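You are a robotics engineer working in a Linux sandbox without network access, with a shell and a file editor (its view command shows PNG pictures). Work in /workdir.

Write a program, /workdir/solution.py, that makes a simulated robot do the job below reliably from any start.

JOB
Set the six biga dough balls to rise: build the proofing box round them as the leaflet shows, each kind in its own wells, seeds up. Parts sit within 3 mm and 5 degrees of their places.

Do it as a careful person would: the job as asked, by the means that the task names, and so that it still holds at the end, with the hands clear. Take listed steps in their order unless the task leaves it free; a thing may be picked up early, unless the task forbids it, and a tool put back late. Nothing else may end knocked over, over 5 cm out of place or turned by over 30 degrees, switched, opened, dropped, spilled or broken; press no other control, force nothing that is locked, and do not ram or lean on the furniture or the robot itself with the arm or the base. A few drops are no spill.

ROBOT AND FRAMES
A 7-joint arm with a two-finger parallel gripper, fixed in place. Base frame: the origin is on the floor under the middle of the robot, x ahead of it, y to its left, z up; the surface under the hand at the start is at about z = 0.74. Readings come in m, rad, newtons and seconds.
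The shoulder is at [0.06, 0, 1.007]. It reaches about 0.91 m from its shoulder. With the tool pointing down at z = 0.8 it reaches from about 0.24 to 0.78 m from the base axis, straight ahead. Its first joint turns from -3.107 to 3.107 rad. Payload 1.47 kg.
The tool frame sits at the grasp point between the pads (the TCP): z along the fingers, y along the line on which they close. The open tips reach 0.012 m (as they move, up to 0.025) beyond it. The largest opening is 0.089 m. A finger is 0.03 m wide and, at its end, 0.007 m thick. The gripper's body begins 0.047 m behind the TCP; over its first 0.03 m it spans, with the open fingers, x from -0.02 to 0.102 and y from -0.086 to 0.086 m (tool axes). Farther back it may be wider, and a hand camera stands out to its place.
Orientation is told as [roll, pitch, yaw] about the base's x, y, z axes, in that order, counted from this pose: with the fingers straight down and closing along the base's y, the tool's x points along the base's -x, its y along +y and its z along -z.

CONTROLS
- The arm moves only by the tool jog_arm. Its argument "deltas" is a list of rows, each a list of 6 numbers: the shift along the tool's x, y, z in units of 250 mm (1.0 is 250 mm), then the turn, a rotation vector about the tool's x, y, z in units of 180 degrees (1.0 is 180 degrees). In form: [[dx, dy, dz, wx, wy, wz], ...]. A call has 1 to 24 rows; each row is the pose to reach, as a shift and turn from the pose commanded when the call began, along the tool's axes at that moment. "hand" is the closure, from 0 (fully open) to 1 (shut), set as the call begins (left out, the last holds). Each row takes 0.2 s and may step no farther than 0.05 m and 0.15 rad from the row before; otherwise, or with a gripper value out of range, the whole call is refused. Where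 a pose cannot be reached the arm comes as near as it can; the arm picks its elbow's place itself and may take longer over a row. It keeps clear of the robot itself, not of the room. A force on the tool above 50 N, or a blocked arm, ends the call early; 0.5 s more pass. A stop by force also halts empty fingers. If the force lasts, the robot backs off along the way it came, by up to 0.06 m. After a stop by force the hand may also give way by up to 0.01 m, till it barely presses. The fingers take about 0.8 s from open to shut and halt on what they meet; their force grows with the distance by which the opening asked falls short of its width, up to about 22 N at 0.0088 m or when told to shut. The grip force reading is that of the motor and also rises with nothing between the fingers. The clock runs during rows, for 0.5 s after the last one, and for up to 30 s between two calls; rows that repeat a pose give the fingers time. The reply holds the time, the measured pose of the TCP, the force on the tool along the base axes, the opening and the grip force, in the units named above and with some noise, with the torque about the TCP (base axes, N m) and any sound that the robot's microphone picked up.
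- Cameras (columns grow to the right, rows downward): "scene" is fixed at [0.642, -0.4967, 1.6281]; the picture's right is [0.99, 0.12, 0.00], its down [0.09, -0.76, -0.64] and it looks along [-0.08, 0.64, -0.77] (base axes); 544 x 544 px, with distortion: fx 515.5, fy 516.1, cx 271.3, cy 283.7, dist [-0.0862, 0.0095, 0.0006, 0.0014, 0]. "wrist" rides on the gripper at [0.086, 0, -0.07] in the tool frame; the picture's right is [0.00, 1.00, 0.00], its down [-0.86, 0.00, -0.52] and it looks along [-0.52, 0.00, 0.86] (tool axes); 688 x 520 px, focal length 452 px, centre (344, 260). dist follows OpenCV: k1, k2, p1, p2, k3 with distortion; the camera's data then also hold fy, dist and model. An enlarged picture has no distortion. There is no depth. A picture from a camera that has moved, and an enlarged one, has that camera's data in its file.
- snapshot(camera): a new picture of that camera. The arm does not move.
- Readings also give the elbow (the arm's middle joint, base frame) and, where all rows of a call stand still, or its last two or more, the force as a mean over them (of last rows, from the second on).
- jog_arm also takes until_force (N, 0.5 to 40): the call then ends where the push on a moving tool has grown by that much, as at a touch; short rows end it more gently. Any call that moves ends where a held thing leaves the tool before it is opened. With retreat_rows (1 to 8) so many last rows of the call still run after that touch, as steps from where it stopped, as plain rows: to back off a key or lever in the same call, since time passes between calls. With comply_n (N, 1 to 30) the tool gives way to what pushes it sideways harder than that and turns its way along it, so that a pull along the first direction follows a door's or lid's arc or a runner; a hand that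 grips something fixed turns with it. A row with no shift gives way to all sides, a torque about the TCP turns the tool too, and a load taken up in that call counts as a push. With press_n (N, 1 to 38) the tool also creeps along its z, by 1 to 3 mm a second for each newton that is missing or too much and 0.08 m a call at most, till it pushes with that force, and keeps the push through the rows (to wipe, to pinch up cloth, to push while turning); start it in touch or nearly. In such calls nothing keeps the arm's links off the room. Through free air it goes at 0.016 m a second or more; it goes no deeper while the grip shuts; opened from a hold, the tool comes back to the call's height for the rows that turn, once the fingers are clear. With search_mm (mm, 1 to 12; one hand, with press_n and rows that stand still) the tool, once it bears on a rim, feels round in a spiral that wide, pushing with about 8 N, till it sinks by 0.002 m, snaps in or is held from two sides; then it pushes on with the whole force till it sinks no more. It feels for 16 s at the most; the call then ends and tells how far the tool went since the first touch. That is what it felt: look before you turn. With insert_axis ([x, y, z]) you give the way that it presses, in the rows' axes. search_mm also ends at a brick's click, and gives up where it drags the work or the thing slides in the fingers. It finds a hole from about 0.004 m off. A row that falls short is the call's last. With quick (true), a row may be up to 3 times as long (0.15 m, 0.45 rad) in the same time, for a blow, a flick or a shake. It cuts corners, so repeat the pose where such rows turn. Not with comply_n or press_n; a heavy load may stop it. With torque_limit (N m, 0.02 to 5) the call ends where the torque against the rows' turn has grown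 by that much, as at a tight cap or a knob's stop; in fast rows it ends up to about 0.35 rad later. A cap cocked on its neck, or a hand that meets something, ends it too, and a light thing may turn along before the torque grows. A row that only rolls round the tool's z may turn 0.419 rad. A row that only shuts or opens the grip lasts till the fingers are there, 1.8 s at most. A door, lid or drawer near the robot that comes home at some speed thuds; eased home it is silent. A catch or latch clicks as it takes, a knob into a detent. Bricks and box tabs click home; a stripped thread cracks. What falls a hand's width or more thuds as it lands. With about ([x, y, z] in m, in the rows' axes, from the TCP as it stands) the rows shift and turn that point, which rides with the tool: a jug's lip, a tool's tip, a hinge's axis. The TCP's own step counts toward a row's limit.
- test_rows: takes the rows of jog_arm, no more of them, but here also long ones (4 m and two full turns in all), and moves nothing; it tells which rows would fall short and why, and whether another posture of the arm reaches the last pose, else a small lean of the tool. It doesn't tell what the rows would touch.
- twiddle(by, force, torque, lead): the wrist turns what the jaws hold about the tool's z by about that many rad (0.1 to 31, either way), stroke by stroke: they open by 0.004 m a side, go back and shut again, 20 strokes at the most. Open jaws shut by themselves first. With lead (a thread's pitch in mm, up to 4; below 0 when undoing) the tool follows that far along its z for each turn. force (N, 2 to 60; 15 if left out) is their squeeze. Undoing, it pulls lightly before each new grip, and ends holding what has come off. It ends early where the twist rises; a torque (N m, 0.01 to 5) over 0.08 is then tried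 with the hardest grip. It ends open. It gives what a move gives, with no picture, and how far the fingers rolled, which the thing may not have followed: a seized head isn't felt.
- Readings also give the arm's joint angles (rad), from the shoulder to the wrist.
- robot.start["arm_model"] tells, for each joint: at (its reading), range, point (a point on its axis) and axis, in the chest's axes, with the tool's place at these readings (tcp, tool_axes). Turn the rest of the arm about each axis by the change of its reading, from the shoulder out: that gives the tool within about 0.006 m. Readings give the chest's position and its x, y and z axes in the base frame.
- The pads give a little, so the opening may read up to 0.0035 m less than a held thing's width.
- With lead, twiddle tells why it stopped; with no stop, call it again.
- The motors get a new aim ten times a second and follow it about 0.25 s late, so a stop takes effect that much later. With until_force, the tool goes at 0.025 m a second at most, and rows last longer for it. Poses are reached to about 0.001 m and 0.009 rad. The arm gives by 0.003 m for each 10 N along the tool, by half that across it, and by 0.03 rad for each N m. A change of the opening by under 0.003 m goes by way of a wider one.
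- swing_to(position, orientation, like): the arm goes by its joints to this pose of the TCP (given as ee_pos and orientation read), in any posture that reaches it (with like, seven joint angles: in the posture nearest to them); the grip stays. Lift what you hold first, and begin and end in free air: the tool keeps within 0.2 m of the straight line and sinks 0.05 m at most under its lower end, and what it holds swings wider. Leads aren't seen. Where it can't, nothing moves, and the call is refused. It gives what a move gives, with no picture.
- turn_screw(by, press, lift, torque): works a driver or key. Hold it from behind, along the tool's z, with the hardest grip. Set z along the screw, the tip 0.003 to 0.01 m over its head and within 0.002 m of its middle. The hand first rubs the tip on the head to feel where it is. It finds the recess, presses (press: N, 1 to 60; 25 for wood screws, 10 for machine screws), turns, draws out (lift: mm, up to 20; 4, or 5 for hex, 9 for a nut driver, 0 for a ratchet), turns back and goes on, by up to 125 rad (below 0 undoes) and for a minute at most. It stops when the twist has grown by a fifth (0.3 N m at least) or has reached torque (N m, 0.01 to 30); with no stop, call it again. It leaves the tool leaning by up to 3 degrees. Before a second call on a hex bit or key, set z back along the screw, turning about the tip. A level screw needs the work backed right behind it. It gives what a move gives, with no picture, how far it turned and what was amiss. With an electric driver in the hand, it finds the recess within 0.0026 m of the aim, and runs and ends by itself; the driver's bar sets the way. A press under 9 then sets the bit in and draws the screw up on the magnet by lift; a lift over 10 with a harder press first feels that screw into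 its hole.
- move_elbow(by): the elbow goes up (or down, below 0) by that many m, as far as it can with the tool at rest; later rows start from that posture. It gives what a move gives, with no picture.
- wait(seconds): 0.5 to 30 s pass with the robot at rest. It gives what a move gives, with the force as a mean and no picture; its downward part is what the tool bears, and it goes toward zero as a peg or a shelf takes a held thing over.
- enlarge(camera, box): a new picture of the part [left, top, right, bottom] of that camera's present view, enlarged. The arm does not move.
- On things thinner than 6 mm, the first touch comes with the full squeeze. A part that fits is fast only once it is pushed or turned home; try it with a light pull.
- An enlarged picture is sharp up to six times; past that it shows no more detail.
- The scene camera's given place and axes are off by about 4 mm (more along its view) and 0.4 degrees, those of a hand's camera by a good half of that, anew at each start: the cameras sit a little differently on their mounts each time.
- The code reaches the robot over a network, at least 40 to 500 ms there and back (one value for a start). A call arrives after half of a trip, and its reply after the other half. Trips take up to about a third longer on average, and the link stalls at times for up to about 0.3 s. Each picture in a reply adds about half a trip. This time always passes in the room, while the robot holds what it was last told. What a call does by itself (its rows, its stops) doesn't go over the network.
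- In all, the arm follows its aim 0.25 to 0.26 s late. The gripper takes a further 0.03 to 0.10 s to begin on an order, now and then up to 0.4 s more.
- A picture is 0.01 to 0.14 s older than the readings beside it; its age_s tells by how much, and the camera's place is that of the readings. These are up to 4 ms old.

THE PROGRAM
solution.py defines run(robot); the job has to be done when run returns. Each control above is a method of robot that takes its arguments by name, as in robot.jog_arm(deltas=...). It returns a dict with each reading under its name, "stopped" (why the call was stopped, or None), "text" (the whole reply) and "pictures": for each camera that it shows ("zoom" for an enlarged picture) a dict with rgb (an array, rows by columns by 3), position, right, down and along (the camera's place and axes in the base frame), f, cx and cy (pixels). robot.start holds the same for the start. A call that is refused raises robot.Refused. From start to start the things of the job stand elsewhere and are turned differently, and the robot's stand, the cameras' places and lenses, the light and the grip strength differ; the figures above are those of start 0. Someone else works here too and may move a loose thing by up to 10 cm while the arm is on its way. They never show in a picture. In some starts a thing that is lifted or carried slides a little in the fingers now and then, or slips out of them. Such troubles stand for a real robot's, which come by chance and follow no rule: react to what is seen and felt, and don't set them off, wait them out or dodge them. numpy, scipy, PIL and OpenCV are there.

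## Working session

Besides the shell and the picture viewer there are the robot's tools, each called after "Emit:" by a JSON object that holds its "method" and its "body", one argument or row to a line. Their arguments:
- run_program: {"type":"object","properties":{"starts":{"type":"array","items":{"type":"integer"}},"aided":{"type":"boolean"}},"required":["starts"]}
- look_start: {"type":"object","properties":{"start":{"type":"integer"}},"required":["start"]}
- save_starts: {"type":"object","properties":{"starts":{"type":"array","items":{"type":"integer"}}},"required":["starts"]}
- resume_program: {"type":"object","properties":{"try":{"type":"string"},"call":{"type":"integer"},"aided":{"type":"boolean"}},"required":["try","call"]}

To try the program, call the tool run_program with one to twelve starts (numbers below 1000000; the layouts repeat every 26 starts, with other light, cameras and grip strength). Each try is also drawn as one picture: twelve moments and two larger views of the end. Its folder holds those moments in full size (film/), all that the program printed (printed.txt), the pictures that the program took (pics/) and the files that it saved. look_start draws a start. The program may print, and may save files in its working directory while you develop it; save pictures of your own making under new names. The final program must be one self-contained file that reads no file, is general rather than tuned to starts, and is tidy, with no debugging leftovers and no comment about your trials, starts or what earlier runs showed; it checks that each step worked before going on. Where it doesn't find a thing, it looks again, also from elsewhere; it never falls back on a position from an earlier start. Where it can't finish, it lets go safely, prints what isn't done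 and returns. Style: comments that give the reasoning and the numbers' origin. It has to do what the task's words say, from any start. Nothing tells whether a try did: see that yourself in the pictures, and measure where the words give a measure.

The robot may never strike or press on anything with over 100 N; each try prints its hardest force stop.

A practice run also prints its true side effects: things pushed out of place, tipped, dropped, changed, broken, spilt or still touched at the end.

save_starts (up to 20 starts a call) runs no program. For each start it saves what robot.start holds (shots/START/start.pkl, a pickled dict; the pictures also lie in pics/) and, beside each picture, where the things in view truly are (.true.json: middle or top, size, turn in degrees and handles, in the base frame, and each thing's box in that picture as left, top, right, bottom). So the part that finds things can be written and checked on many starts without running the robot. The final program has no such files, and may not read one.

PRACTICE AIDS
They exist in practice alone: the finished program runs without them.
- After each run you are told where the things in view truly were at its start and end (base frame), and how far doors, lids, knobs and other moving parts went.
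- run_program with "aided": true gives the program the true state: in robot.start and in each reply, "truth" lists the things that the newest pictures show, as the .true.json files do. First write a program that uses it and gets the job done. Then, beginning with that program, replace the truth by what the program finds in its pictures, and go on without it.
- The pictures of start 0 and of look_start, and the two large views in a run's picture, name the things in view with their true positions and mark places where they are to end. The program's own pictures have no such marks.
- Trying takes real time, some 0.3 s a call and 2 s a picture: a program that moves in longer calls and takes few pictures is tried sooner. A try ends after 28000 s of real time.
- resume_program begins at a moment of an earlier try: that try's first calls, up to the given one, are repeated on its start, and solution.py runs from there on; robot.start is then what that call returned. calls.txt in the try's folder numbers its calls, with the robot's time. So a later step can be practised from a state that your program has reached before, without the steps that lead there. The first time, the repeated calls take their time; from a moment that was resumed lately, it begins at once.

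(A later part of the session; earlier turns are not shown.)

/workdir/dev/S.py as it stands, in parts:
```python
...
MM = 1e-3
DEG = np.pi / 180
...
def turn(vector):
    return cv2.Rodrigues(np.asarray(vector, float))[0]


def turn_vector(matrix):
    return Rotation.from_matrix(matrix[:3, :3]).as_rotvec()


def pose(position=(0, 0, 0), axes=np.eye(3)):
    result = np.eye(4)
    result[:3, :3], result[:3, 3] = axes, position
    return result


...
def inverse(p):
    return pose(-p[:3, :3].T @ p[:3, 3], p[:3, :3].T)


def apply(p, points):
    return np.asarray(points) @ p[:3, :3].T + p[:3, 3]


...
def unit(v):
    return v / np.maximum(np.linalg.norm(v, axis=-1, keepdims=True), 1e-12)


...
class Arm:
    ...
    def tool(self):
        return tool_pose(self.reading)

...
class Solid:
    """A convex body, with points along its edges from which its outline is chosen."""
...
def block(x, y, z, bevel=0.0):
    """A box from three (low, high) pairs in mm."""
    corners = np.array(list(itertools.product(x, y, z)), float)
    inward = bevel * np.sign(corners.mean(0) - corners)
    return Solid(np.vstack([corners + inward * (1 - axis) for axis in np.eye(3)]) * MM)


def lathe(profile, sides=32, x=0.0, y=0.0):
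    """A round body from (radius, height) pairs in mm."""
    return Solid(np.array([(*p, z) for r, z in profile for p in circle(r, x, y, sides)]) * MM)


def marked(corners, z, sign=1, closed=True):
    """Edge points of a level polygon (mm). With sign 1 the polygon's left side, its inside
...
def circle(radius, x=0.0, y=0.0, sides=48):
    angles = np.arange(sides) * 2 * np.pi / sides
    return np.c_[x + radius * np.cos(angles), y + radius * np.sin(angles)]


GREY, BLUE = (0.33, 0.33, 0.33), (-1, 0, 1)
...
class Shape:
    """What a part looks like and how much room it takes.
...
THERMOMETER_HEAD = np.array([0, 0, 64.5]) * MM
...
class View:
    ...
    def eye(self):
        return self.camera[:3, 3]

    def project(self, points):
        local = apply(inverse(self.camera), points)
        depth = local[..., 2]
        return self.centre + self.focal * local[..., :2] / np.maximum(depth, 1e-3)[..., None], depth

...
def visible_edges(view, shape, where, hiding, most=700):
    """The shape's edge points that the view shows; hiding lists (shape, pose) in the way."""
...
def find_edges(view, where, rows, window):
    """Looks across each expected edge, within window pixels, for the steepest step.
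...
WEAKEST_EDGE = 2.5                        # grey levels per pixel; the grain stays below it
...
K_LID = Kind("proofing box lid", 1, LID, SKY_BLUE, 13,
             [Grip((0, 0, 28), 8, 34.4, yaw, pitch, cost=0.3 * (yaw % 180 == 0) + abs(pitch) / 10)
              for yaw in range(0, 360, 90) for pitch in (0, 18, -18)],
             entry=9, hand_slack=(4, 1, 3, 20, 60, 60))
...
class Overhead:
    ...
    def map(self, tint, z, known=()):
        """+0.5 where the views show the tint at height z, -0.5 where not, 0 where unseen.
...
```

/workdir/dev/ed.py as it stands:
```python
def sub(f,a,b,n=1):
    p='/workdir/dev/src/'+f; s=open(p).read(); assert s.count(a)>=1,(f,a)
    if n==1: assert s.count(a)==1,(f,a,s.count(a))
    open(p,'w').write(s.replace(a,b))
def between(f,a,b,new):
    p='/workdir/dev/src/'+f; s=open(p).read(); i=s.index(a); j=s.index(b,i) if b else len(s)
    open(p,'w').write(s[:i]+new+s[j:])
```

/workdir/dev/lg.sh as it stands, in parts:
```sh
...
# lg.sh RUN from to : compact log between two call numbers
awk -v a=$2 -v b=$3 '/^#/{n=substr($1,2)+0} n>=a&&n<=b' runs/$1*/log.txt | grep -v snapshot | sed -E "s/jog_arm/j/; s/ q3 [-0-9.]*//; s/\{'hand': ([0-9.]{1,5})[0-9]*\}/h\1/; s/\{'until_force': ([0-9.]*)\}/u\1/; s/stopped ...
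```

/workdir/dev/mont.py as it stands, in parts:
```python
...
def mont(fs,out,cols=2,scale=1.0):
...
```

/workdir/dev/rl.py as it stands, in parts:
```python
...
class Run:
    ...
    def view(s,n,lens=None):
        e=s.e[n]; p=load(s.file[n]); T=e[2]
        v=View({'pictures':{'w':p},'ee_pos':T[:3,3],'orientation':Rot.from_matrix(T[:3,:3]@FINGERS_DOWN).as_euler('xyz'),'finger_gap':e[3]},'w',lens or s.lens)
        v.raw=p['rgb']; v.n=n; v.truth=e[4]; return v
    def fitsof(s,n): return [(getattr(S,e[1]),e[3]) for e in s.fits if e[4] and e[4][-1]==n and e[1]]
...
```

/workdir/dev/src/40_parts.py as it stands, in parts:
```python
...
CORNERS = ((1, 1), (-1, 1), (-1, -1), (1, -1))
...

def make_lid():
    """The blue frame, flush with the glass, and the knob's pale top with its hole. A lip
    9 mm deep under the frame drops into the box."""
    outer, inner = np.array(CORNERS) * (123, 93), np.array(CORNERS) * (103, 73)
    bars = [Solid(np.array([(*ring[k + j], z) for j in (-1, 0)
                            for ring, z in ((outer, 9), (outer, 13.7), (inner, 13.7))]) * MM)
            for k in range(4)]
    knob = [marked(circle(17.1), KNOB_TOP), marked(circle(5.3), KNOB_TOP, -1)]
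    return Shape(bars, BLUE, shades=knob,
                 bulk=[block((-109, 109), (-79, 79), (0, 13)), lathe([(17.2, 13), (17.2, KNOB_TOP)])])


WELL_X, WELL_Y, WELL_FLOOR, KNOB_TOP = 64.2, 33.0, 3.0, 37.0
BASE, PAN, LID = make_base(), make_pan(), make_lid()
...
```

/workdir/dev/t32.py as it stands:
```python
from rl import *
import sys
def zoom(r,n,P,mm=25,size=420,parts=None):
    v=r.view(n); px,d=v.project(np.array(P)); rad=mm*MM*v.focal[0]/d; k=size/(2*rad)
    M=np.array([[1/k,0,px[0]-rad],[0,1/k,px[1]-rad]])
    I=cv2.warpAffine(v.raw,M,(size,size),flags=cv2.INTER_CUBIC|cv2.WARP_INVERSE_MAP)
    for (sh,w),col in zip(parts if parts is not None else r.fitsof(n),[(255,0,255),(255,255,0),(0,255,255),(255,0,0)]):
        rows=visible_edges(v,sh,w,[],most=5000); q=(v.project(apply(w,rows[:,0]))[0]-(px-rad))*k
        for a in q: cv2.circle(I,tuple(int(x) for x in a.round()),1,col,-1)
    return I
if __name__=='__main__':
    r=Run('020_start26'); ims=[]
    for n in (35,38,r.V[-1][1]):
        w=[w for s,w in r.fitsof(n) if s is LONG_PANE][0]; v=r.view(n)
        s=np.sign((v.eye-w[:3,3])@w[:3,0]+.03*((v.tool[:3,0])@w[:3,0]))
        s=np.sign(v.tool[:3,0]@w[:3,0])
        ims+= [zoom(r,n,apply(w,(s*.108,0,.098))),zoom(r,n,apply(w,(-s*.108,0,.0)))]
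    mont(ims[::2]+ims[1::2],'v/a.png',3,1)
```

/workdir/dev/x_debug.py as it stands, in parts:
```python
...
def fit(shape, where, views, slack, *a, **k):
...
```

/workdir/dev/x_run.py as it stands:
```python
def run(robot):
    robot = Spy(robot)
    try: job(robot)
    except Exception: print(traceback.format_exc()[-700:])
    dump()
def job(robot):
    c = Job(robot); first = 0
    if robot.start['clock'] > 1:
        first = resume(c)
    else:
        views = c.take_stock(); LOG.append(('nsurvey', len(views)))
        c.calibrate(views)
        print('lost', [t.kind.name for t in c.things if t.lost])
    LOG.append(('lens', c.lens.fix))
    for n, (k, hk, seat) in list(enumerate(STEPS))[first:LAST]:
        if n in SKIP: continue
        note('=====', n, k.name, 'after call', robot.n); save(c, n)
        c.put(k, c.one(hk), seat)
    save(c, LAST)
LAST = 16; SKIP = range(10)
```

```bash
cd /workdir/dev && python3 - <<'E'
from ed import *
between('40_parts.py','def make_lid','WELL_X, WELL_Y','''def make_lid():
    """The blue frame, with a bevel down to the glass, and the knob's pale top with its hole.
    A lip 9 mm deep under the frame drops into the box."""
    rings = [(np.array(CORNERS) * (x, y), z) for x, y, z in
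             ((123.2, 93.1, 9), (123.2, 93.1, 13.75), (105, 75, 13.75), (103.4, 73.4, 13))]
    bars = [Solid(np.array([(*ring[k + j], z) for j in (-1, 0) for ring, z in rings]) * MM)
            for k in range(4)]
    knob = [marked(circle(17.1), KNOB_TOP), marked(circle(3.25), KNOB_TOP - 2, -1)]
    return Shape(bars, BLUE, shades=3 * knob, rough=0.4,
                 bulk=[block((-109, 109), (-79, 79), (0, 13)), lathe([(17.2, 13), (17.2, KNOB_TOP)])])


''')
sub('40_parts.py','3.0, 37.0','3.0, 37.4')
E
cd .. && python3 dev/build.py dev/x_debug.py dev/x_run.py; cat > dev/t43.py <<'E'
from rl import *
from t32 import zoom
ims=[]
for run in('023_start26','023_start33','023_start49'):
    r=Run(run); prev=None
    for e in r.fits:
        if e[1]=='LID' and 30<e[4][-1]<175 and e[6]>.3 and len(e[4])==1:
            v=r.view(e[4][0]); hand=v.gap<.036
            if hand:
                g=e[2] if prev is None else v.tool@prev
                f=S.fit(LID,g,[v],K_LID.hand_slack,6*MM,frame=v.tool@pose((0,0,.015))); prev=inverse(v.tool)@f.where
            else: f=S.fit(LID,e[2],[v],(.008,.008,.002,.01,.01,.08),6*MM); prev=None
            ih=inverse(v.tool)@f.where
            print(run,v.n,hand,'%.2f %.2f'%(f.support,f.firm),ih[:3,3]/MM,turn_vector(ih@pose(axes=(ih[:3,:3].round()).T))/MM,f.where[:3,3]/MM)
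            if len(ims)<8: ims.append(zoom(r,v.n,apply(f.where,(0,0,.037)),22,340,[(LID,f.where)]))
mont(ims,'v/a.png',4,1)
E
python3 dev/t43.py
for s in 49 33; do n=$(grep -n "===== 15" runs/023_start$s/log.txt | cut -d: -f1); sed -n "$n,\$p" runs/023_start$s/log.txt | grep -v "snapshot\|cand\|search THERM" | head -60 | sed -E "s/jog_arm/j/; s/ q3 [-0-9.]*//" | cut -c1-170; done
```

```text
023_start26 131 False 0.98 0.98 [  1.42  -0.31 156.99] [-2.06  4.17  3.96] [164.33 447.94 740.21]
023_start26 138 True 0.91 0.87 [ 0.05 -0.26 45.57] [-1.27  0.56  1.35] [163.58 446.89 873.03]
023_start26 141 True 0.87 0.82 [-0.57  1.38 45.28] [-3.31  1.77 -0.11] [463.83 330.18 874.11]
023_start26 144 True 0.93 0.92 [-0.36  1.32 45.17] [-3.23  2.07  1.26] [426.53 296.97 863.92]
023_start26 154 False 0.98 0.97 [ 0.2   1.18 86.26] [ 4.64 -0.41  1.37] [426.18 299.3  850.65]
023_start33 136 False 0.99 0.99 [  0.51  -0.38 157.42] [ 1.71  4.25 -0.83] [376.64 201.27 739.98]
023_start33 143 True 0.92 0.90 [-0.25  0.28 45.  ] [ 2.82  0.74 -1.38] [376.42 201.6  872.9 ]
023_start33 146 True 0.89 0.84 [ 0.1  -0.45 45.07] [ 0.49  0.21 -1.69] [514.34 -89.54 874.03]
023_start33 149 True 0.94 0.93 [ 0.06 -0.26 45.18] [-0.23 -0.42 -2.04] [462.89 -88.94 863.12]
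023_start33 156 False 0.98 0.97 [ 0.49 -0.59 85.41] [ 5.34 -6.06 -3.18] [463.43 -88.54 850.19]
023_start33 159 False 0.98 0.97 [ -0.16   0.59 103.31] [ 0.41  0.4  -3.01] [463.43 -88.49 850.09]
023_start33 165 True 0.95 0.94 [-0.78 -0.06 43.3 ] [ 0.98  3.18 -0.91] [463.15 -87.23 879.7 ]
023_start33 167 True 0.86 0.82 [-0.89 -0.2  43.66] [ 0.99  1.93 -1.75] [512.49 -89.19 871.66]
023_start33 170 True 0.93 0.92 [-0.91 -0.24 43.33] [-0.47  1.09 -0.55] [462.31 -87.89 863.07]
023_start49 142 False 1.00 1.00 [  3.13  -1.   155.77] [8.36 2.88 4.89] [ 31.73 577.21 740.92]
023_start49 153 False 1.00 1.00 [  1.04  -1.62 157.82] [ 4.23 -2.27  4.05] [-36.35 631.49 738.99]
023_start49 160 True 0.94 0.91 [-0.2   0.08 45.19] [ 2.87 -6.81  0.33] [-36.89 632.4  872.21]
023_start49 163 True 0.89 0.85 [-1.13 -0.65 45.24] [ 1.09 -5.45  0.18] [353.85 439.14 873.24]
023_start49 166 True 0.91 0.89 [-1.2  -0.46 45.03] [ 0.94 -7.23 -1.51] [319.54 404.78 862.75]
023_start49 173 False 0.98 0.97 [-1.97 -0.02 85.35] [ -0.09 -14.17   0.59] [319.28 404.41 849.83]
===== 15 dial thermometer after call 173
#174 311.3 j 1 {'hand': 0.4144144144144144} [319.8,404.9,935.] F [0.3,-0.3,0.3] [0.02,0.01,0.] gap 52.4/0N 
#175 314.6 swing_to 0  [554.1,-98.4,928.3] F [0.3,0.1,0.9] [0.,-0.07,-0.04] gap 52.4/0N 
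  fit THERMOMETER [176.] d [-3.58,4.24,0.93] [-11.61,28.02,-49.42] sup 0.84 0.81 at [627.43,63.18,741.27] -115.97
#177 321.4 j 10 {'until_force': 4} [585.5,-21.8,807.2] F [0.5,0.5,-0.4] [-0.01,0.04,-0.03] gap 52.4/0N 
  fit THERMOMETER [176.,178.] d [0.07,-0.24,1.1] [32.72,7.48,11.04] sup 0.86 0.75 at [627.19,63.22,742.37] -115.11
#179 324.2 j 10 {'until_force': 4} [595.7,-1.1,775.8] F [-0.4,-1.2,0.] [0.06,0.02,0.03] gap 52.4/0N 
#180 325.4 j 1 {'hand': 0.7522522522522522} [595.7,-1.1,775.9] F [-0.1,-0.1,0.] [0.,0.,-0.01] gap 41.8/27N 
#181 326.9 j 5  [596.6,-1.1,805.9] F [0.9,0.6,-0.5] [0.,-0.02,0.02] gap 41.7/28N 
#182 329.1 j 8  [596.3,-1.,954.4] F [0.3,-0.4,-0.8] [0.01,-0.01,0.01] gap 41.7/28N 
  fit THERMOMETER [183.] d [-9.54,-1.13,11.3] [-3.61,-22.63,2.54] sup 0.77 0.63 at [626.51,62.35,904.73] -116.07
#184 330.9 j 2  [595.2,-0.3,969.7] F [0.3,-0.2,-0.4] [0.03,-0.02,-0.03] gap 41.7/28N 
#185 332.3 swing_to 0  [596.1,-1.5,1000.4] F [-0.1,0.2,-0.5] [0.01,0.03,-0.01] gap 41.7/28N 
#186 334.9 swing_to 0  [282.3,469.3,1013.5] F [-0.1,0.1,-1.3] [0.,-0.03,-0.01] gap 40.8/28N 
#187 335.8 swing_to 0  [283.2,469.7,983.7] F [0.,0.1,0.5] [0.03,0.01,0.] gap 40.8/28N 
  fit THERMOMETER [188.] d [-4.95,1.14,2.55] [5.01,-38.48,-32.85] sup 0.50 0.44 at [298.52,441.85,902.3] -58.49
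  fit THERMOMETER [188.] d [-0.85,0.82,0.3] [30.19,55.98,-20.09] sup 0.29 0.27 at [307.67,423.86,913.48] -59.68
  fit THERMOMETER [188.] d [0.09,0.85,-0.81] [4.94,-38.99,-21.22] sup 0.28 0.26 at [309.2,424.74,914.88] -58.88
  fit THERMOMETER [188.] d [-3.91,1.13,4.28] [7.47,41.53,-33.25] sup 0.38 0.36 at [307.76,426.91,907.14] -58.40
  fit THERMOMETER [188.] d [-3.88,1.16,4.25] [7.92,-27.04,-35.92] sup 0.39 0.37 at [307.62,426.95,907.1] -58.33
  fit THERMOMETER [188.] d [-5.33,1.04,3.13] [6.7,160.33,-30.56] sup 0.49 0.39 at [299.25,440.7,902.21] -58.52
  fit THERMOMETER [188.] d [-5.05,1.08,2.77] [6.43,95.82,-32.14] sup 0.50 0.43 at [298.81,441.36,902.27] -58.48
  fit THERMOMETER [188.] d [-4.97,1.11,2.64] [5.69,28.33,-32.53] sup 0.50 0.42 at [298.66,441.62,902.29] -58.48
  fit THERMOMETER [188.] d [-4.95,1.14,2.55] [5.01,-38.48,-32.85] sup 0.50 0.44 at [298.52,441.85,902.3] -58.49
  fit THERMOMETER [188.] d [-5.07,1.1,2.78] [3.97,-113.22,-31.65] sup 0.49 0.41 at [298.8,441.36,902.26] -58.56
  fit THERMOMETER [188.] d [-0.81,-0.3,4.82] [3.21,49.92,4.5] sup 0.49 0.43 at [289.24,457.22,896.08] -60.26
  fit THERMOMETER [188.] d [-4.77,-0.27,9.99] [4.59,176.55,3.97] sup 0.57 0.37 at [285.47,463.69,895.22] -60.35
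  fit THERMOMETER [188.] d [2.67,0.05,1.53] [3.64,-95.57,-5.92] sup 0.60 0.50 at [287.01,460.92,896.86] -59.80
  fit THERMOMETER [188.] d [2.73,0.06,1.43] [3.73,-164.27,-5.93] sup 0.60 0.49 at [286.91,461.08,896.91] -59.81
  fit THERMOMETER [188.] d [2.67,0.07,1.42] [3.71,-232.25,-6.23] sup 0.60 0.50 at [286.87,461.14,896.95] -59.81
  fit THERMOMETER [188.] d [-2.04,0.08,9.06] [2.63,191.69,-14.25] sup 0.72 0.67 at [273.95,482.63,901.14] -59.48
  fit THERMOMETER [188.] d [2.81,0.02,-4.2] [13.44,106.99,-1.37] sup 0.35 0.34 at [304.69,429.38,907.5] -60.07
  fit THERMOMETER [188.] d [3.74,0.41,-4.77] [15.66,169.68,-14.99] sup 0.39 0.36 at [299.84,437.99,902.63] -59.47
  fit THERMOMETER [188.] d [5.5,-0.04,-6.73] [8.62,110.79,-2.07] sup 0.38 0.34 at [298.31,440.93,902.91] -59.94
  fit THERMOMETER [188.] d [4.5,-0.3,-5.91] [-2.21,39.,8.31] sup 0.48 0.45 at [299.6,440.04,902.85] -60.11
  fit THERMOMETER [188.] d [5.41,0.23,-6.58] [1.79,-30.93,-5.9] sup 0.40 0.36 at [299.08,441.03,902.9] -59.57
  fit THERMOMETER [188.] d [5.34,0.2,-6.53] [0.63,-98.56,-4.] sup 0.37 0.36 at [299.11,441.12,902.82] -59.62
  fit THERMOMETER [188.] d [1.53,0.47,1.71] [6.12,93.63,-17.92] sup 0.75 0.72 at [292.98,450.49,892.45] -59.19
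  fit THERMOMETER [188.] d [1.12,0.52,2.16] [5.86,23.09,-18.85] sup 0.73 0.73 at [293.3,449.92,892.32] -59.17
  fit THERMOMETER [188.] d [1.55,0.47,1.64] [5.28,-44.84,-17.82] sup 0.74 0.69 at [292.89,450.6,892.48] -59.23
  fit THERMOMETER [188.] d [1.28,0.51,1.93] [4.76,-115.03,-18.82] sup 0.72 0.68 at [293.11,450.24,892.4] -59.19
  fit THERMOMETER [188.] d [2.85,-0.19,-1.87] [2.55,-25.55,3.13] sup 0.55 0.54 at [285.6,463.77,893.67] -60.17
  fit THERMOMETER [188.] d [-3.62,0.11,1.11] [2.93,181.45,-12.16] sup 0.67 0.54 at [278.33,475.39,897.7] -59.52
  fit THERMOMETER [188.] d [-7.49,0.09,7.04] [1.84,327.02,-14.51] sup 0.72 0.69 at [273.91,482.74,901.07] -59.41
  fit THERMOMETER [188.] d [-7.36,0.09,6.88] [1.44,256.79,-14.82] sup 0.74 0.73 at [273.81,482.87,901.11] -59.40
  fit THERMOMETER [188.] d [-7.24,0.08,6.76] [1.01,185.73,-14.38] sup 0.73 0.71 at [273.77,482.96,901.1] -59.43
  fit LID [188.] d [-4.72,-0.06,-0.] [0.,-0.,-0.74] sup 0.55 0.44 at [322.27,401.94,848.48] 135.08
#189 339.2 j 3  [310.1,421.7,983.7] F [0.,-0.4,0.7] [0.07,-0.02,0.03] gap 40.8/28N 
#190 340.2 j 2 {'until_force': 4} [310.1,421.7,981.4] F [-0.1,-0.3,-0.4] [0.02,-0.02,0.03] gap 40.8/28N 
  fit THERMOMETER [191.] d [0.34,0.09,-0.28] [-1.53,-2.07,-1.37] sup 0.73 0.73 at [321.85,401.42,890.74] -59.87
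  fit LID [188.,191.] d [0.33,-0.13,0.] [-0.,0.,1.79] sup 0.53 0.43 at [322.12,402.27,848.48] 135.18
settle [0.32,0.85,-0.26] [-2.37,0.98,0.93]
#192 341.9 j 2  [310.1,423.2,981.1] F [-0.4,-0.2,-0.4] [0.,-0.01,0.01] gap 40.8/28N 
settle [0.32,-0.65,0.04] [-2.37,0.98,0.93]
#193 342.8 j 2  [310.1,423.2,981.2] F [0.3,-0.3,0.1] [-0.01,-0.02,-0.04] gap 40.8/28N 
settle [0.48,-0.77,-0.01] [-3.72,-0.7,1.52]
#194 343.8 j 2  [310.,421.7,981.4] F [-0.6,-0.6,-0.8] [0.03,-0.01,0.] gap 40.8/28N 
#195 344.9 j 3  [310.,421.8,981.4] F [-0.2,-0.6,-0.8] [0.02,0.01,0.] gap 40.8/28N 
#196 347.3 j 9 {'until_force': 3} [310.5,422.7,973.3] F [-1.2,-1.1,1.7] [-0.05,0.05,0.02] gap 40.8/28N 
#197 348.4 j 3  [310.6,422.6,973.3] F [0.1,-0.8,0.6] [-0.04,0.09,-0.02] gap 40.8/28N 
===== 15 dial thermometer after call 195
#196 372.5 j 1 {'hand': 0.4144144144144144} [464.4,-90.1,934.4] F [0.2,-0.3,0.9] [-0.01,0.02,-0.03] gap 51.3/0N 
#197 376.6 swing_to 0  [354.6,-613.8,934.2] F [0.6,-0.4,-1.1] [0.01,0.,-0.02] gap 51.3/0N 
  fit THERMOMETER [198.] d [1.96,3.92,-2.42] [-7.12,17.35,-20.92] sup 0.83 0.79 at [395.,-579.57,740.12] -56.43
#199 383.0 j 9 {'until_force': 4} [409.1,-625.6,811.5] F [-0.7,0.5,-0.5] [-0.02,-0.02,0.02] gap 51.3/0N 
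  fit THERMOMETER [198.,200.] d [-1.6,-0.3,1.5] [-65.91,-25.84,-32.24] sup 0.72 0.65 at [393.87,-578.41,741.62] -58.20
#201 385.9 j 10 {'until_force': 4} [421.1,-627.5,777.1] F [0.3,0.4,0.2] [-0.01,0.,0.03] gap 51.3/0N 
#202 387.5 j 1 {'hand': 0.7522522522522522} [421.,-627.7,777.2] F [-0.7,-0.1,0.9] [0.01,0.01,0.02] gap 41.0/24N 
#203 389.1 j 5  [421.,-628.4,807.] F [-0.2,-0.1,-0.6] [0.02,-0.01,0.03] gap 41.0/24N 
#204 391.3 j 8  [420.5,-627.8,957.] F [-0.3,-0.1,0.2] [0.01,0.04,-0.02] gap 41.0/24N 
  fit THERMOMETER [205.] d [-2.34,1.31,1.73] [-0.22,39.8,-7.01] sup 0.62 0.55 at [394.95,-579.82,923.12] -56.04
#206 399.4 swing_to 0  [392.4,343.3,945.] F [-0.3,-0.6,-0.2] [0.01,-0.01,-0.03] gap 41.0/23N 
  fit THERMOMETER [207.] d [4.19,-0.11,-0.46] [2.11,26.98,7.38] sup 0.97 0.96 at [326.96,345.05,928.2] -0.35
#208 406.2 j 10 {'until_force': 4} [396.2,343.6,799.9] F [0.2,0.1,-1.] [0.01,0.,0.03] gap 41.0/24N 
#209 407.2 j 2 {'until_force': 7} [396.4,342.8,791.1] F [0.3,0.7,-0.8] [0.01,0.01,-0.01] gap 41.0/24N 
#210 410.8 j 15 {'until_force': 7} [396.8,343.4,777.7] F [-0.1,-1.,4.2] [-0.06,0.06,-0.01] gap 41.0/24N 
left -1.532
#211 412.2 j 1 {'hand': 0.48198198198198205} [396.7,343.4,777.8] F [-0.5,0.1,-1.] [0.01,0.02,0.03] gap 45.9/0N 
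#212 413.9 j 5  [394.2,342.9,815.6] F [0.7,0.,0.5] [0.02,0.,-0.01] gap 45.9/0N 
#213 415.9 j 7  [387.4,343.1,925.3] F [0.4,-0.3,-0.2] [-0.02,-0.04,0.01] gap 45.9/0N 
TROUBLE the dial thermometer is not where it was
#214 417.1 j 1 {'hand': 0.0} [387.3,343.,925.] F [0.5,0.1,0.8] [0.03,0.,-0.01] gap 88.6/0N 
#215 420.5 swing_to 0  [308.6,314.7,1077.1] F [-0.4,1.,0.8] [0.,0.05,-0.04] gap 88.6/0N 
#217 423.0 swing_to 0  [288.9,403.2,1070.4] F [0.6,0.3,0.] [0.,-0.02,0.01] gap 88.6/0N 
  fit THERMOMETER [216.,218.] d [0.26,0.39,1.82] [2.81,36.34,-2.79] sup 0.85 0.81 at [329.8,344.56,765.17] -0.16
  fit THERMOMETER [216.,218.] d [-1.19,-0.45,1.23] [0.97,0.52,-21.16] sup 0.50 0.46 at [330.17,334.18,762.25] 13.79
  fit THERMOMETER [216.,218.] d [-0.74,0.44,1.14] [0.65,-10.74,-2.16] sup 0.67 0.43 at [334.13,344.59,742.55] -0.12
  fit THERMOMETER [216.,218.] d [-0.68,-0.96,-0.21] [-5.57,23.57,-29.97] sup 0.48 0.42 at [333.16,334.85,743.35] 13.28
  fit THERMOMETER [216.,218.] d [0.6,1.18,-0.67] [-5.53,-28.68,73.13] sup 0.56 0.38 at [331.27,349.27,758.45] -10.81
  fit THERMOMETER [216.,218.] d [-0.52,-0.74,-0.12] [-0.79,7.25,-14.51] sup 0.37 0.35 at [456.02,365.05,760.42] -165.83
  fit THERMOMETER [216.,218.] d [0.93,-0.83,1.05] [18.25,0.52,7.41] sup 0.41 0.50 at [368.47,412.87,744.24] -89.58
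  fit THERMOMETER [216.,218.] d [-1.04,1.24,1.43] [0.7,0.46,-0.09] sup 0.42 0.24 at [368.96,270.74,762.38] 89.99
  fit THERMOMETER [216.,218.] d [-2.03,0.06,1.13] [-7.1,1.26,-31.35] sup 0.41 0.34 at [385.67,408.65,742.76] -106.80
  fit THERMOMETER [216.,218.] d [0.84,0.29,-0.78] [19.81,-10.56,25.39] sup 0.43 0.26 at [401.65,400.94,761.67] -118.54
  fit THERMOMETER [216.,218.] d [-1.33,-0.77,0.96] [8.91,2.99,21.14] sup 0.34 0.32 at [351.49,412.31,743.61] -73.79
  fit THERMOMETER [216.,218.] d [0.91,-0.41,1.27] [3.72,1.91,7.3] sup 0.51 0.28 at [368.44,416.09,762.52] -89.58
  fit THERMOMETER [216.,218.] d [-1.62,0.54,1.96] [2.49,37.96,0.26] sup 0.46 0.29 at [335.92,344.52,765.41] 0.01
  fit THERMOMETER [216.,218.] d [-2.66,0.62,-0.29] [0.18,39.16,2.75] sup 0.53 0.12 at [337.27,344.46,744.19] 0.16
  fit THERMOMETER [216.,218.] d [-0.8,0.83,-0.49] [-2.15,8.03,-9.01] sup 0.35 0.20 at [460.43,364.13,741.07] -165.52
  fit THERMOMETER [216.,218.] d [-1.47,-1.04,-0.42] [4.15,-17.54,-25.64] sup 0.39 0.31 at [337.83,333.87,759.42] 13.53
  fit THERMOMETER [216.,218.] d [-0.38,1.16,-1.5] [-1.12,-27.38,-7.25] sup 0.29 0.27 at [465.49,346.69,742.25] 179.58
  fit THERMOMETER [216.,218.] d [-0.32,-1.7,-1.] [0.84,-0.06,-25.73] sup 0.41 0.23 at [342.04,331.96,741.05] 13.53
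  fit THERMOMETER [216.,218.] d [0.26,0.39,1.82] [2.81,36.34,-2.79] sup 0.85 0.81 at [329.8,344.56,765.17] -0.16
  fit THERMOMETER [216.,218.] d [-1.19,-0.45,1.23] [0.97,0.52,-21.16] sup 0.50 0.46 at [330.17,334.18,762.25] 13.79
  fit THERMOMETER [216.,218.] d [-0.57,0.21,1.08] [0.81,31.08,-12.99] sup 0.57 0.54 at [321.5,345.03,745.07] -0.74
  fit THERMOMETER [216.,218.] d [-0.68,-0.96,-0.21] [-5.57,23.57,-29.97] sup 0.48 0.42 at [333.16,334.85,743.35] 13.28
  fit THERMOMETER [216.,218.] d [-0.96,-0.95,0.] [4.49,18.57,6.94] sup 0.48 0.33 at [330.63,353.31,762.23] -14.60
  fit THERMOMETER [216.,218.] d [-0.52,-0.74,-0.12] [-0.79,7.25,-14.51] sup 0.37 0.35 at [456.02,365.05,760.42] -165.83
  fit THERMOMETER [218.] d [-2.15,-0.72,-0.14] [8.64,2.75,-2.59] sup 0.20 0.10 at [395.68,149.83,746.87] -0.15
  fit THERMOMETER [218.] d [1.9,0.05,0.27] [-0.58,4.7,20.98] sup 0.04 0.03 at [314.48,148.75,742.63] 1.20
  fit THERMOMETER [218.] d [0.25,0.1,0.] [-0.03,0.03,11.91] sup 0.03 0.00 at [325.76,153.33,761.] 0.68
  fit THERMOMETER [218.] d [0.02,-0.09,0.03] [-0.2,0.01,1.11] sup 0.00 0.00 at [376.1,101.41,761.04] 90.06
  fit THERMOMETER [218.] d [0.15,0.08,-0.02] [0.25,-0.25,8.55] sup 0.01 0.01 at [334.94,110.08,760.96] 45.49
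  fit THERMOMETER [218.] d [-0.15,0.03,-0.03] [0.98,0.58,-26.36] sup 0.02 0.00 at [372.22,96.72,741.98] 88.49
  fit THERMOMETER [216.,218.] d [0.31,1.6,-0.25] [-0.13,-2.86,-1.34] sup 0.45 0.45 at [177.82,197.69,760.57] -0.08
  fit THERMOMETER [216.,218.] d [-0.53,-0.97,-0.12] [6.88,14.24,-35.18] sup 0.25 0.07 at [246.56,183.49,746.89] -2.02
  fit THERMOMETER [216.,218.] d [0.04,-0.35,1.] [-4.18,22.25,-95.24] sup 0.26 0.03 at [178.45,172.96,763.46] 9.54
  fit THERMOMETER [216.,218.] d [1.74,0.99,-1.35] [-17.77,1.93,62.87] sup 0.24 0.07 at [245.85,259.85,739.64] -86.40
  fit THERMOMETER [216.,218.] d [-1.15,-1.11,0.45] [4.89,-0.44,8.93] sup 0.22 0.02 at [246.27,259.39,761.77] -89.49
  fit THERMOMETER [216.,218.] d [0.72,0.38,-0.39] [-11.,-47.46,21.] sup 0.20 0.04 at [180.16,211.74,757.47] -13.79
```

View /workdir/v/a.png

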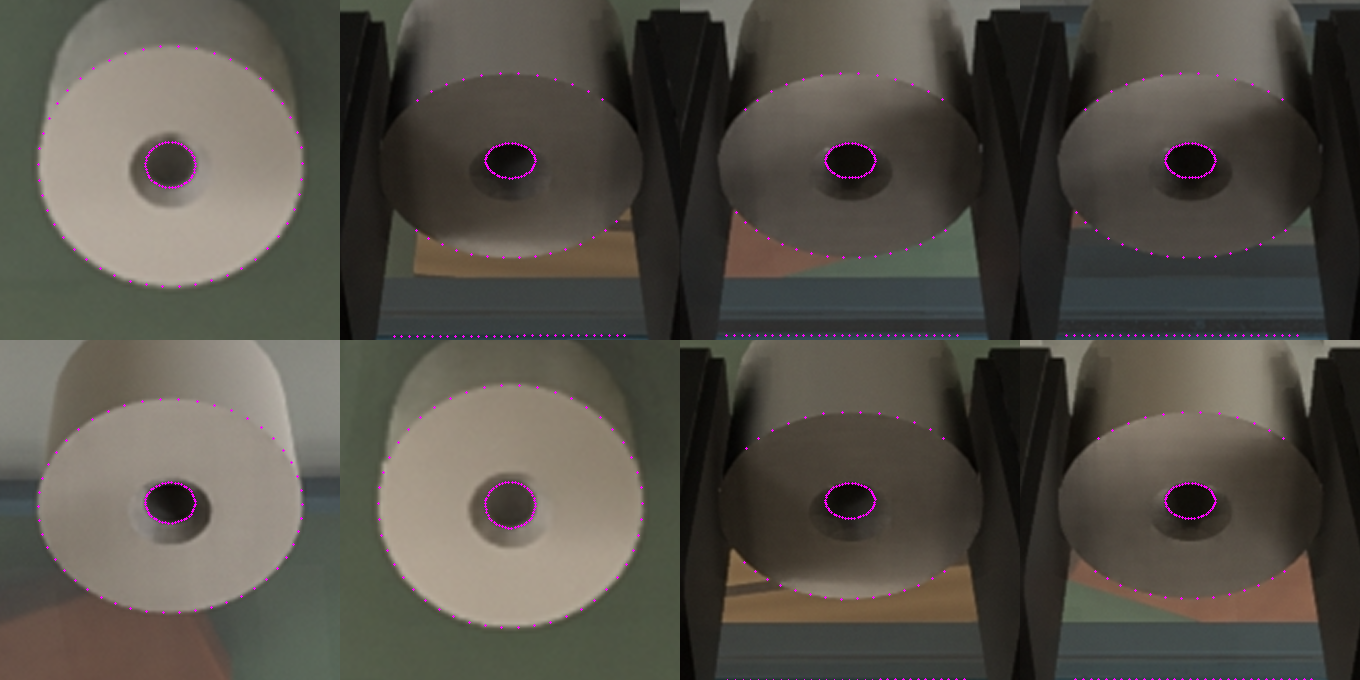

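```bash
cd /workdir; grep -n "TROUBLE\|entry\|^left\|check\|snapshot" runs/023_start33/log.txt | awk -F'#' '1' | tail -n +60 | cut -c1-110 | head -70; cat > dev/zz.py <<'E'
from t32 import *
# zz.py RUN SHAPE mm cols n... : zooms on the best fit of that shape in each view
r=Run(sys.argv[1]); sh=getattr(S,sys.argv[2]); ims=[]
for n in map(int,sys.argv[5:]):
    fs=[e for e in r.fits if e[4] and e[4][-1]==n and e[1]==sys.argv[2]]; e=max(fs,key=lambda e:e[6])
    oth=[(s,w) for s,w in r.fitsof(n) if s is not sh][-1:]
    I=zoom(r,n,apply(e[3],sh.middle),float(sys.argv[3]),440,[(sh,e[3])]+oth); I=np.clip(I*1.3,0,255).astype(np.uint8); cv2.putText(I,'%d %.2f'%(n,e[6]),(3,14),0,.5,(255,0,0)); ims.append(I)
mont(ims,'v/a.png',int(sys.argv[4]),1)
E
python3 dev/zz.py 023_start49 THERMOMETER 55 3 176 178 183 188 191 202
```

```text
775:TROUBLE the proofing box lid lies 2.3 mm off
778:#159 snapshot {'camera': 'wrist'}
781:#161 snapshot {'camera': 'wrist'}
786:#165 snapshot {'camera': 'wrist'}
789:#167 snapshot {'camera': 'wrist'}
794:#170 snapshot {'camera': 'wrist'}
806:entry True [-0.6,-0.6,-0.8,-0.01,0.01,-0.01] 0.01 -1.667
811:entry False [-0.8,-2.,0.6,0.07,0.06,0.03] -0.06999 -2.67
813:left 4.436
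815:left 3.624
819:#186 snapshot {'camera': 'wrist'}
830:entry False [-1.5,0.,0.9,0.02,0.02,0.04] -0.02 -2.781
832:left 2.619
835:#195 snapshot {'camera': 'wrist'}
838:check [0.53,-0.32,-0.] 0.007436 0.05319
842:#198 snapshot {'camera': 'wrist'}
845:#200 snapshot {'camera': 'wrist'}
851:#205 snapshot {'camera': 'wrist'}
854:#207 snapshot {'camera': 'wrist'}
859:left -1.532
863:TROUBLE the dial thermometer is not where it was
866:#216 snapshot {'camera': 'wrist'}
868:#218 snapshot {'camera': 'wrist'}
1214:#221 snapshot {'camera': 'wrist'}
1217:#223 snapshot {'camera': 'wrist'}
1223:#228 snapshot {'camera': 'wrist'}
1229:#233 snapshot {'camera': 'wrist'}
1234:#236 snapshot {'camera': 'wrist'}
1246:entry True [0.6,-0.9,0.7,0.,-0.01,0.05] 0.002594 2.18
1251:entry False [0.2,-0.4,0.1,0.02,-0.04,-0.02] -0.009046 -2.42
1253:left 16.46
1255:left 15.56
1259:#252 snapshot {'camera': 'wrist'}
1270:entry False [-0.1,-1.5,-0.4,-0.1,-0.02,0.01] 0.1018 -2.073
1275:entry False [0.,0.,0.2,-0.02,0.02,0.] 0.01408 -2.863
1277:left 38.43
1279:left 36.61
1281:left 36.11
1285:#268 snapshot {'camera': 'wrist'}
1297:entry False [1.5,0.,-0.5,-0.02,0.,-0.03] 0.0193 -2.488
1299:left 40.64
1301:left 40.13
1303:TROUBLE the dial thermometer does not go in
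1308:#282 snapshot {'camera': 'wrist'}
1313:#285 snapshot {'camera': 'wrist'}
1325:entry False [-0.7,-0.7,0.6,-0.01,0.,0.04] -0.007116 -2.758
1327:left 45.44
1329:left 34.26
1331:left 9.002
1333:left 8.801
1337:#299 snapshot {'camera': 'wrist'}
1349:entry False [0.3,-1.2,-0.4,-0.03,-0.03,0.01] 7.684e-05 -2.971
1352:left 2.729
1356:#311 snapshot {'camera': 'wrist'}
1359:check [-5.,7.1,-0.] 0 2.692
1360:TROUBLE the dial thermometer lies 8.7 mm off
1363:#314 snapshot {'camera': 'wrist'}
1367:#317 snapshot {'camera': 'wrist'}
1373:#322 snapshot {'camera': 'wrist'}
1376:#324 snapshot {'camera': 'wrist'}
1381:#327 snapshot {'camera': 'wrist'}
1384:TROUBLE the proofing box lid is not where it was
1387:#330 snapshot {'camera': 'wrist'}
1389:#332 snapshot {'camera': 'wrist'}
1391:#334 snapshot {'camera': 'wrist'}
1393:#336 snapshot {'camera': 'wrist'}
1395:#338 snapshot {'camera': 'wrist'}
1397:#340 snapshot {'camera': 'wrist'}
1399:#342 snapshot {'camera': 'wrist'}
1401:#344 snapshot {'camera': 'wrist'}
```

View /workdir/v/a.png

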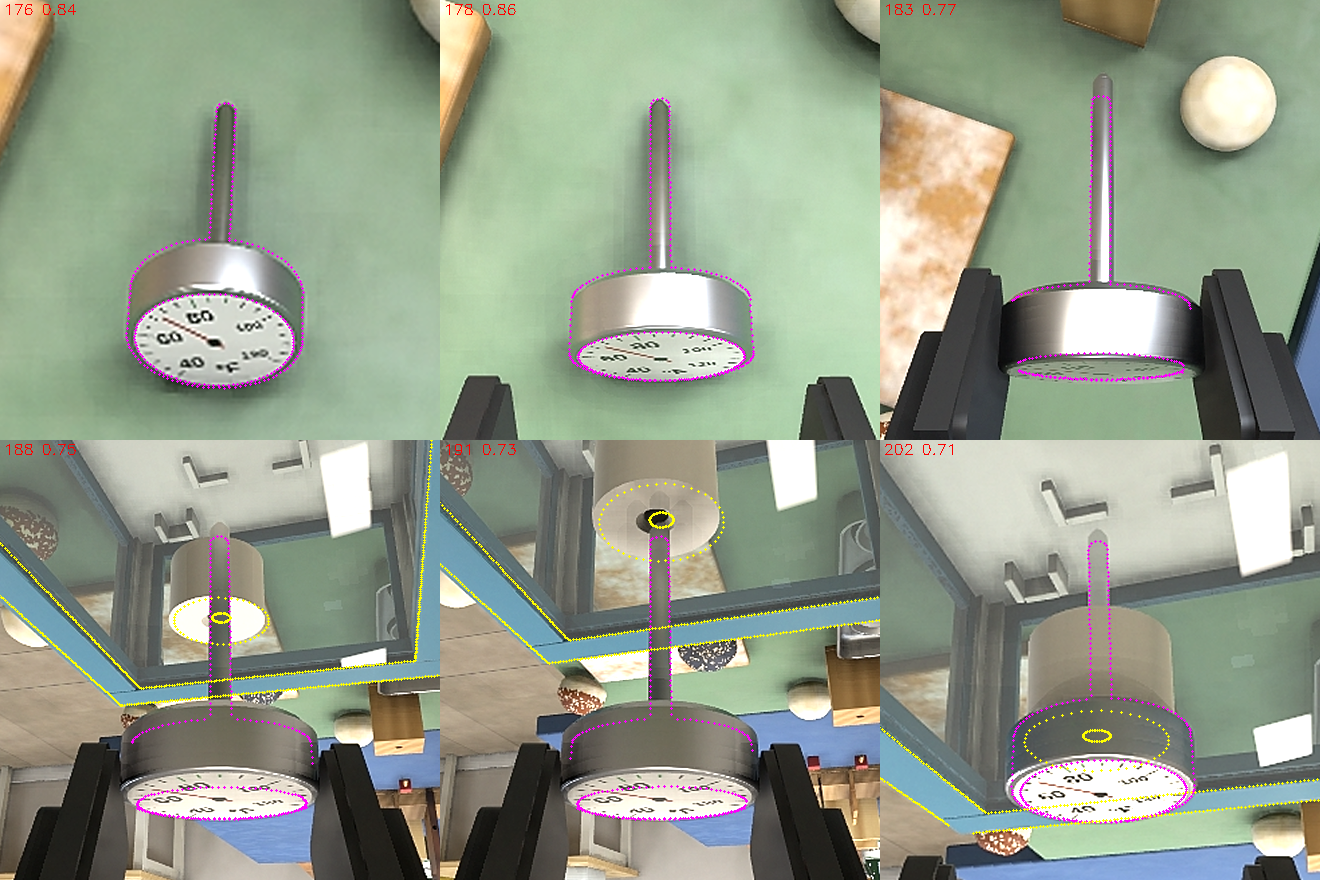

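```bash
cd /workdir; cat > dev/t44.py <<'E'
from t32 import *
ims=[]
for run,ns in(('023_start49',(178,183,188)),('023_start33',(205,207,228))):
    r=Run(run)
    for n in ns:
        e=max([e for e in r.fits if e[4] and e[4][-1]==n and e[1]=='THERMOMETER'],key=lambda e:e[6])
        ims.append(np.clip(zoom(r,n,apply(e[3],(0,0,.045)),48,450,[])*1.3,0,255).astype(np.uint8))
mont(ims,'v/a.png',3,1)
E
python3 dev/t44.py
```

```text
(no output)
```

View /workdir/v/a.png

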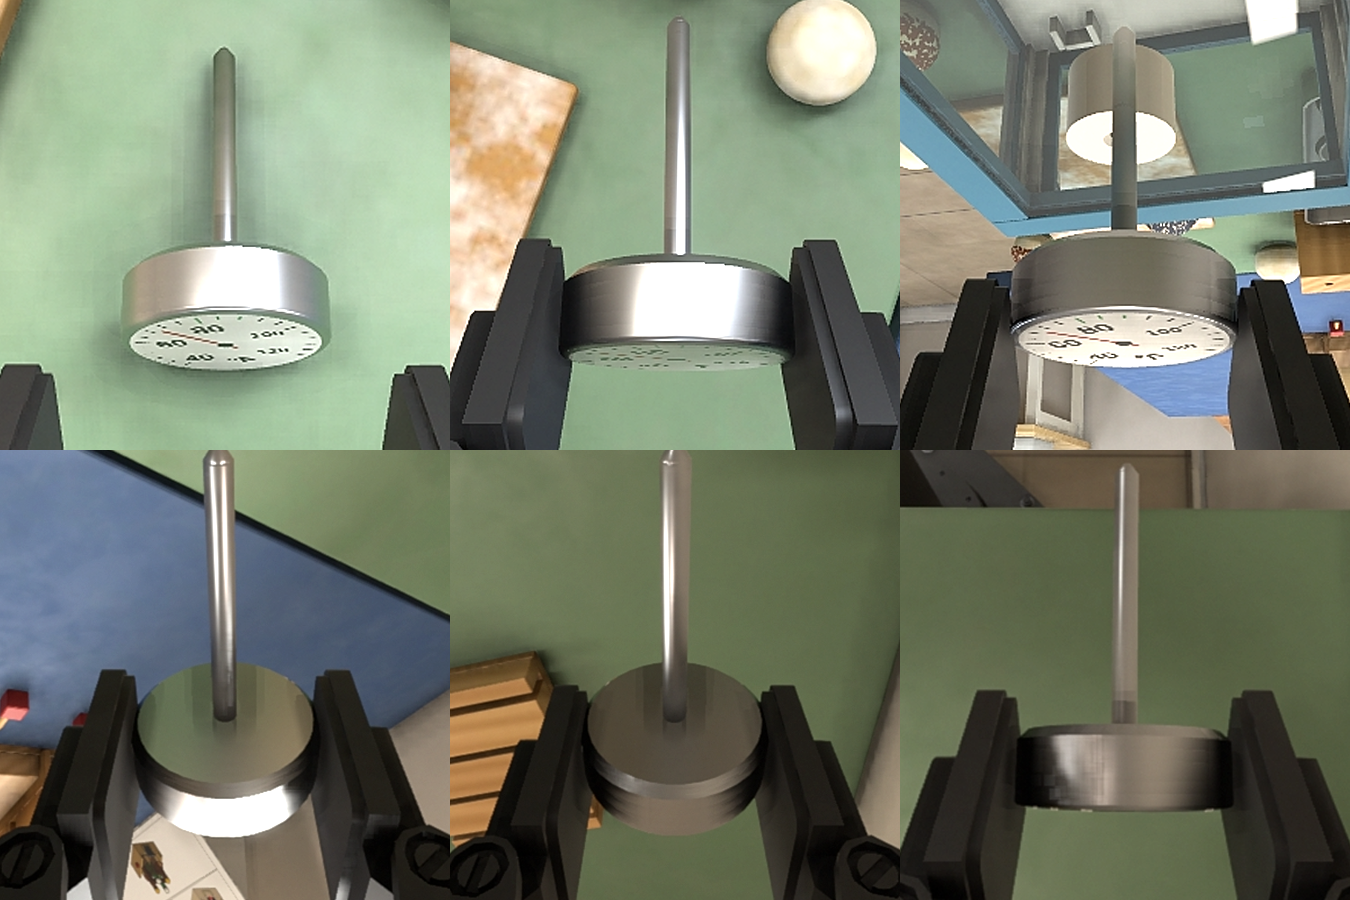

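```bash
cd /workdir; cat > dev/t45.py <<'E'
from t32 import *
def prof(p):
    rt,zt,rs,zu,ru,zc,R,zr,rr,ztop,rd,zd=p
    return [(rt,0),(rs,zt),(rs,zu)],[(ru,zu),(R,zc),(R,zr),(rr,ztop)],(rd,zd)
def shape(p):
    a,b,(rd,zd)=prof(p)
    return Shape([lathe(a,16),lathe(b,48)],0,shades=[marked(circle(rd),zd)],spacing=20)
def locate(p,L):
    a,b,d=prof(p); V=np.array(a+b+[d]); segs=[(0,1),(1,2),(3,4),(4,5),(5,6),(7,7)]
    q=np.c_[np.hypot(L[:,0],L[:,1]),L[:,2]]; best=np.full(len(L),9e9); W=np.zeros((len(L),8))
    for i,j in segs:
        e=V[j]-V[i]; t=np.clip((q-V[i])@e/max(e@e,1e-9),0,1); dd=np.linalg.norm(q-V[i]-t[:,None]*e,axis=1); m=dd<best; best[m]=dd[m]; W[m]=0; W[m,i]+=1-t[m]; W[m,j]+=t[m]
    D=np.zeros((len(L),len(p),3))
    for k in range(len(p)):
        a,b,d=prof(p+np.eye(len(p))[k]); dv=W@(np.array(a+b+[d])-V); D[:,k,:2]=unit(L[:,:2])*dv[:,:1]; D[:,k,2]=dv[:,1]
    return D
if __name__=='__main__':
  sets=[]
  p=np.array([.9,2.6,2.5,58,19,60,21,70.3,20,71.5,19.4,71.7]); sh=shape(p)
  for run,groups in(('023_start49',[(176,178),(183,),(188,)]),('023_start33',[(198,200),(205,),(207,),(221,223),(228,),(233,)])):
    r=Run(run)
    for ns in groups:
        es=[e for e in r.fits if e[4] and e[4][-1]==ns[-1] and e[1]=='THERMOMETER']; vs=[r.view(n) for n in ns]
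        if len(ns)==1:
            v=vs[0]; g=es[0][2]; c=pose(apply(g,THERMOMETER_HEAD),v.tool[:3,:3])
            fs=[S.fit(sh,c@pose((dx,0,-dx),turn((0,a*DEG,0)))@inverse(c)@g,vs,(.004,.001,.004,.02,.15,.02),4*MM,frame=c) for a in range(-24,25,8) for dx in(-.006,0,.006,.012)]
            w=max(fs,key=lambda f:f.support).where
        else: w=es[-1][3]
        sets.append([w,vs])
  n=len(p)
  for it in range(8):
    sh=shape(p); A=[];b=[]
    for si,(w,vs) in enumerate(sets):
        for v in vs:
            rows=visible_edges(v,sh,w,[],most=900)
            P=apply(w,rows[:,0]); p0,dep=v.project(P); sc=v.focal[0]/np.median(dep)
            px,nr,st=find_edges(v,w,rows,max(2,sc*(1.5 if it<3 else .8)*MM)); err=np.sum((px-p0)*nr,1)
            L=rows[:,0]/MM; D=locate(p,L)
            Dp=np.concatenate([np.broadcast_to(np.eye(3),(len(L),3,3)),np.cross(np.eye(3)[None],L[:,None]-(0,0,64))*1e-3],1)
            J=np.zeros((len(L),n+6*len(sets)))
            for k,d in enumerate(np.concatenate([D,Dp],1).transpose(1,0,2)):
                J[:,k if k<n else k+6*si]=np.sum((v.project(apply(w,rows[:,0]+d*MM*.01))[0]-p0)*nr,1)*100
            wt=(st>WEAKEST_EDGE)/(1+(err/.8)**2)
            A.append(J*wt[:,None]); b.append(err*wt)
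    A=np.vstack(A); b=np.concatenate(b); pr=np.r_[[1,1,1,3,1,1,1e4,1,1,1,1,1],np.tile([.1,.1,.1,.001,.001,1],len(sets))]
    x=np.linalg.solve(A.T@A+np.diag(pr),A.T@b); p=p+x[:n]
    H=pose((0,0,.064))
    for si,s in enumerate(sets): d=x[n+6*si:n+6+6*si]*MM; s[0]=s[0]@H@pose(d[:3],turn(d[3:]))@inverse(H)
    print(p,np.std(b))
  ims=[]
  for w,vs in sets:
    v=vs[-1]; ih=inverse(v.tool)@w; f=S.fit(sh,w,vs,(1e-5,)*6,1*MM); print(v.n,apply(ih,THERMOMETER_HEAD)/MM,'axis',ih[:3,2],'%.1f'%(np.arctan2(ih[0,2],-ih[2,2])/DEG),'sup %.2f'%f.support)
    class R_: view=lambda s,n:v
    ims.append(np.clip(zoom(R_(),0,apply(w,(0,0,.04)),48,440,[(sh,w)])*1.3,0,255).astype(np.uint8))
  mont(ims,'v/a.png',3,1)
E
python3 dev/t45.py
```

```text
[ 0.92  2.41  2.47 58.11 19.21 59.87 21.   70.29 19.65 71.5  19.22 71.56] 0.26995621273272463
[ 0.95  2.31  2.45 58.3  19.42 59.85 21.   70.32 19.42 71.6  19.17 71.62] 0.24952654362067167
[ 0.96  2.24  2.44 58.46 19.55 59.9  21.   70.44 19.26 71.71 19.14 71.71] 0.246663359216203
[ 0.96  2.26  2.45 58.57 19.59 59.97 20.99 70.54 19.22 71.81 19.13 71.81] 0.2541761602307101
[ 0.96  2.3   2.47 58.65 19.62 60.02 20.99 70.6  19.21 71.87 19.12 71.87] 0.25253416230678394
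[ 0.95  2.32  2.48 58.71 19.65 60.06 20.99 70.67 19.19 71.92 19.11 71.92] 0.2515725406820582
[ 0.94  2.33  2.49 58.79 19.67 60.11 20.99 70.76 19.17 72.   19.11 72.  ] 0.24973061152788667
[ 0.92  2.32  2.5  58.86 19.68 60.16 20.99 70.82 19.18 72.12 19.1  72.06] 0.2482316084715363
178 [ 1.2   0.47 56.27] axis [-0.6  0.  -0.8] -36.7 sup 0.96
183 [ 0.38 -0.38 18.98] axis [-0.57 -0.01 -0.82] -34.6 sup 0.86
188 [-9.01 -0.74 29.52] axis [-0.86 -0.   -0.51] -59.5 sup 0.66
200 [ 2.38 -1.08 52.34] axis [-1.    0.    0.02] -91.0 sup 0.86
205 [ 1.64  1.03 15.7 ] axis [-1.    0.03  0.03] -91.6 sup 1.00
207 [ 4.93  0.86 15.98] axis [-1.   -0.    0.08] -94.6 sup 0.81
223 [ 0.23  0.45 56.84] axis [-0.71  0.   -0.71] -45.1 sup 0.88
228 [-0.11  0.91 19.2 ] axis [-0.7  -0.01 -0.72] -44.1 sup 0.86
233 [ 1.55 -0.17 15.92] axis [-0.67 -0.01 -0.74] -41.9 sup 0.79
```

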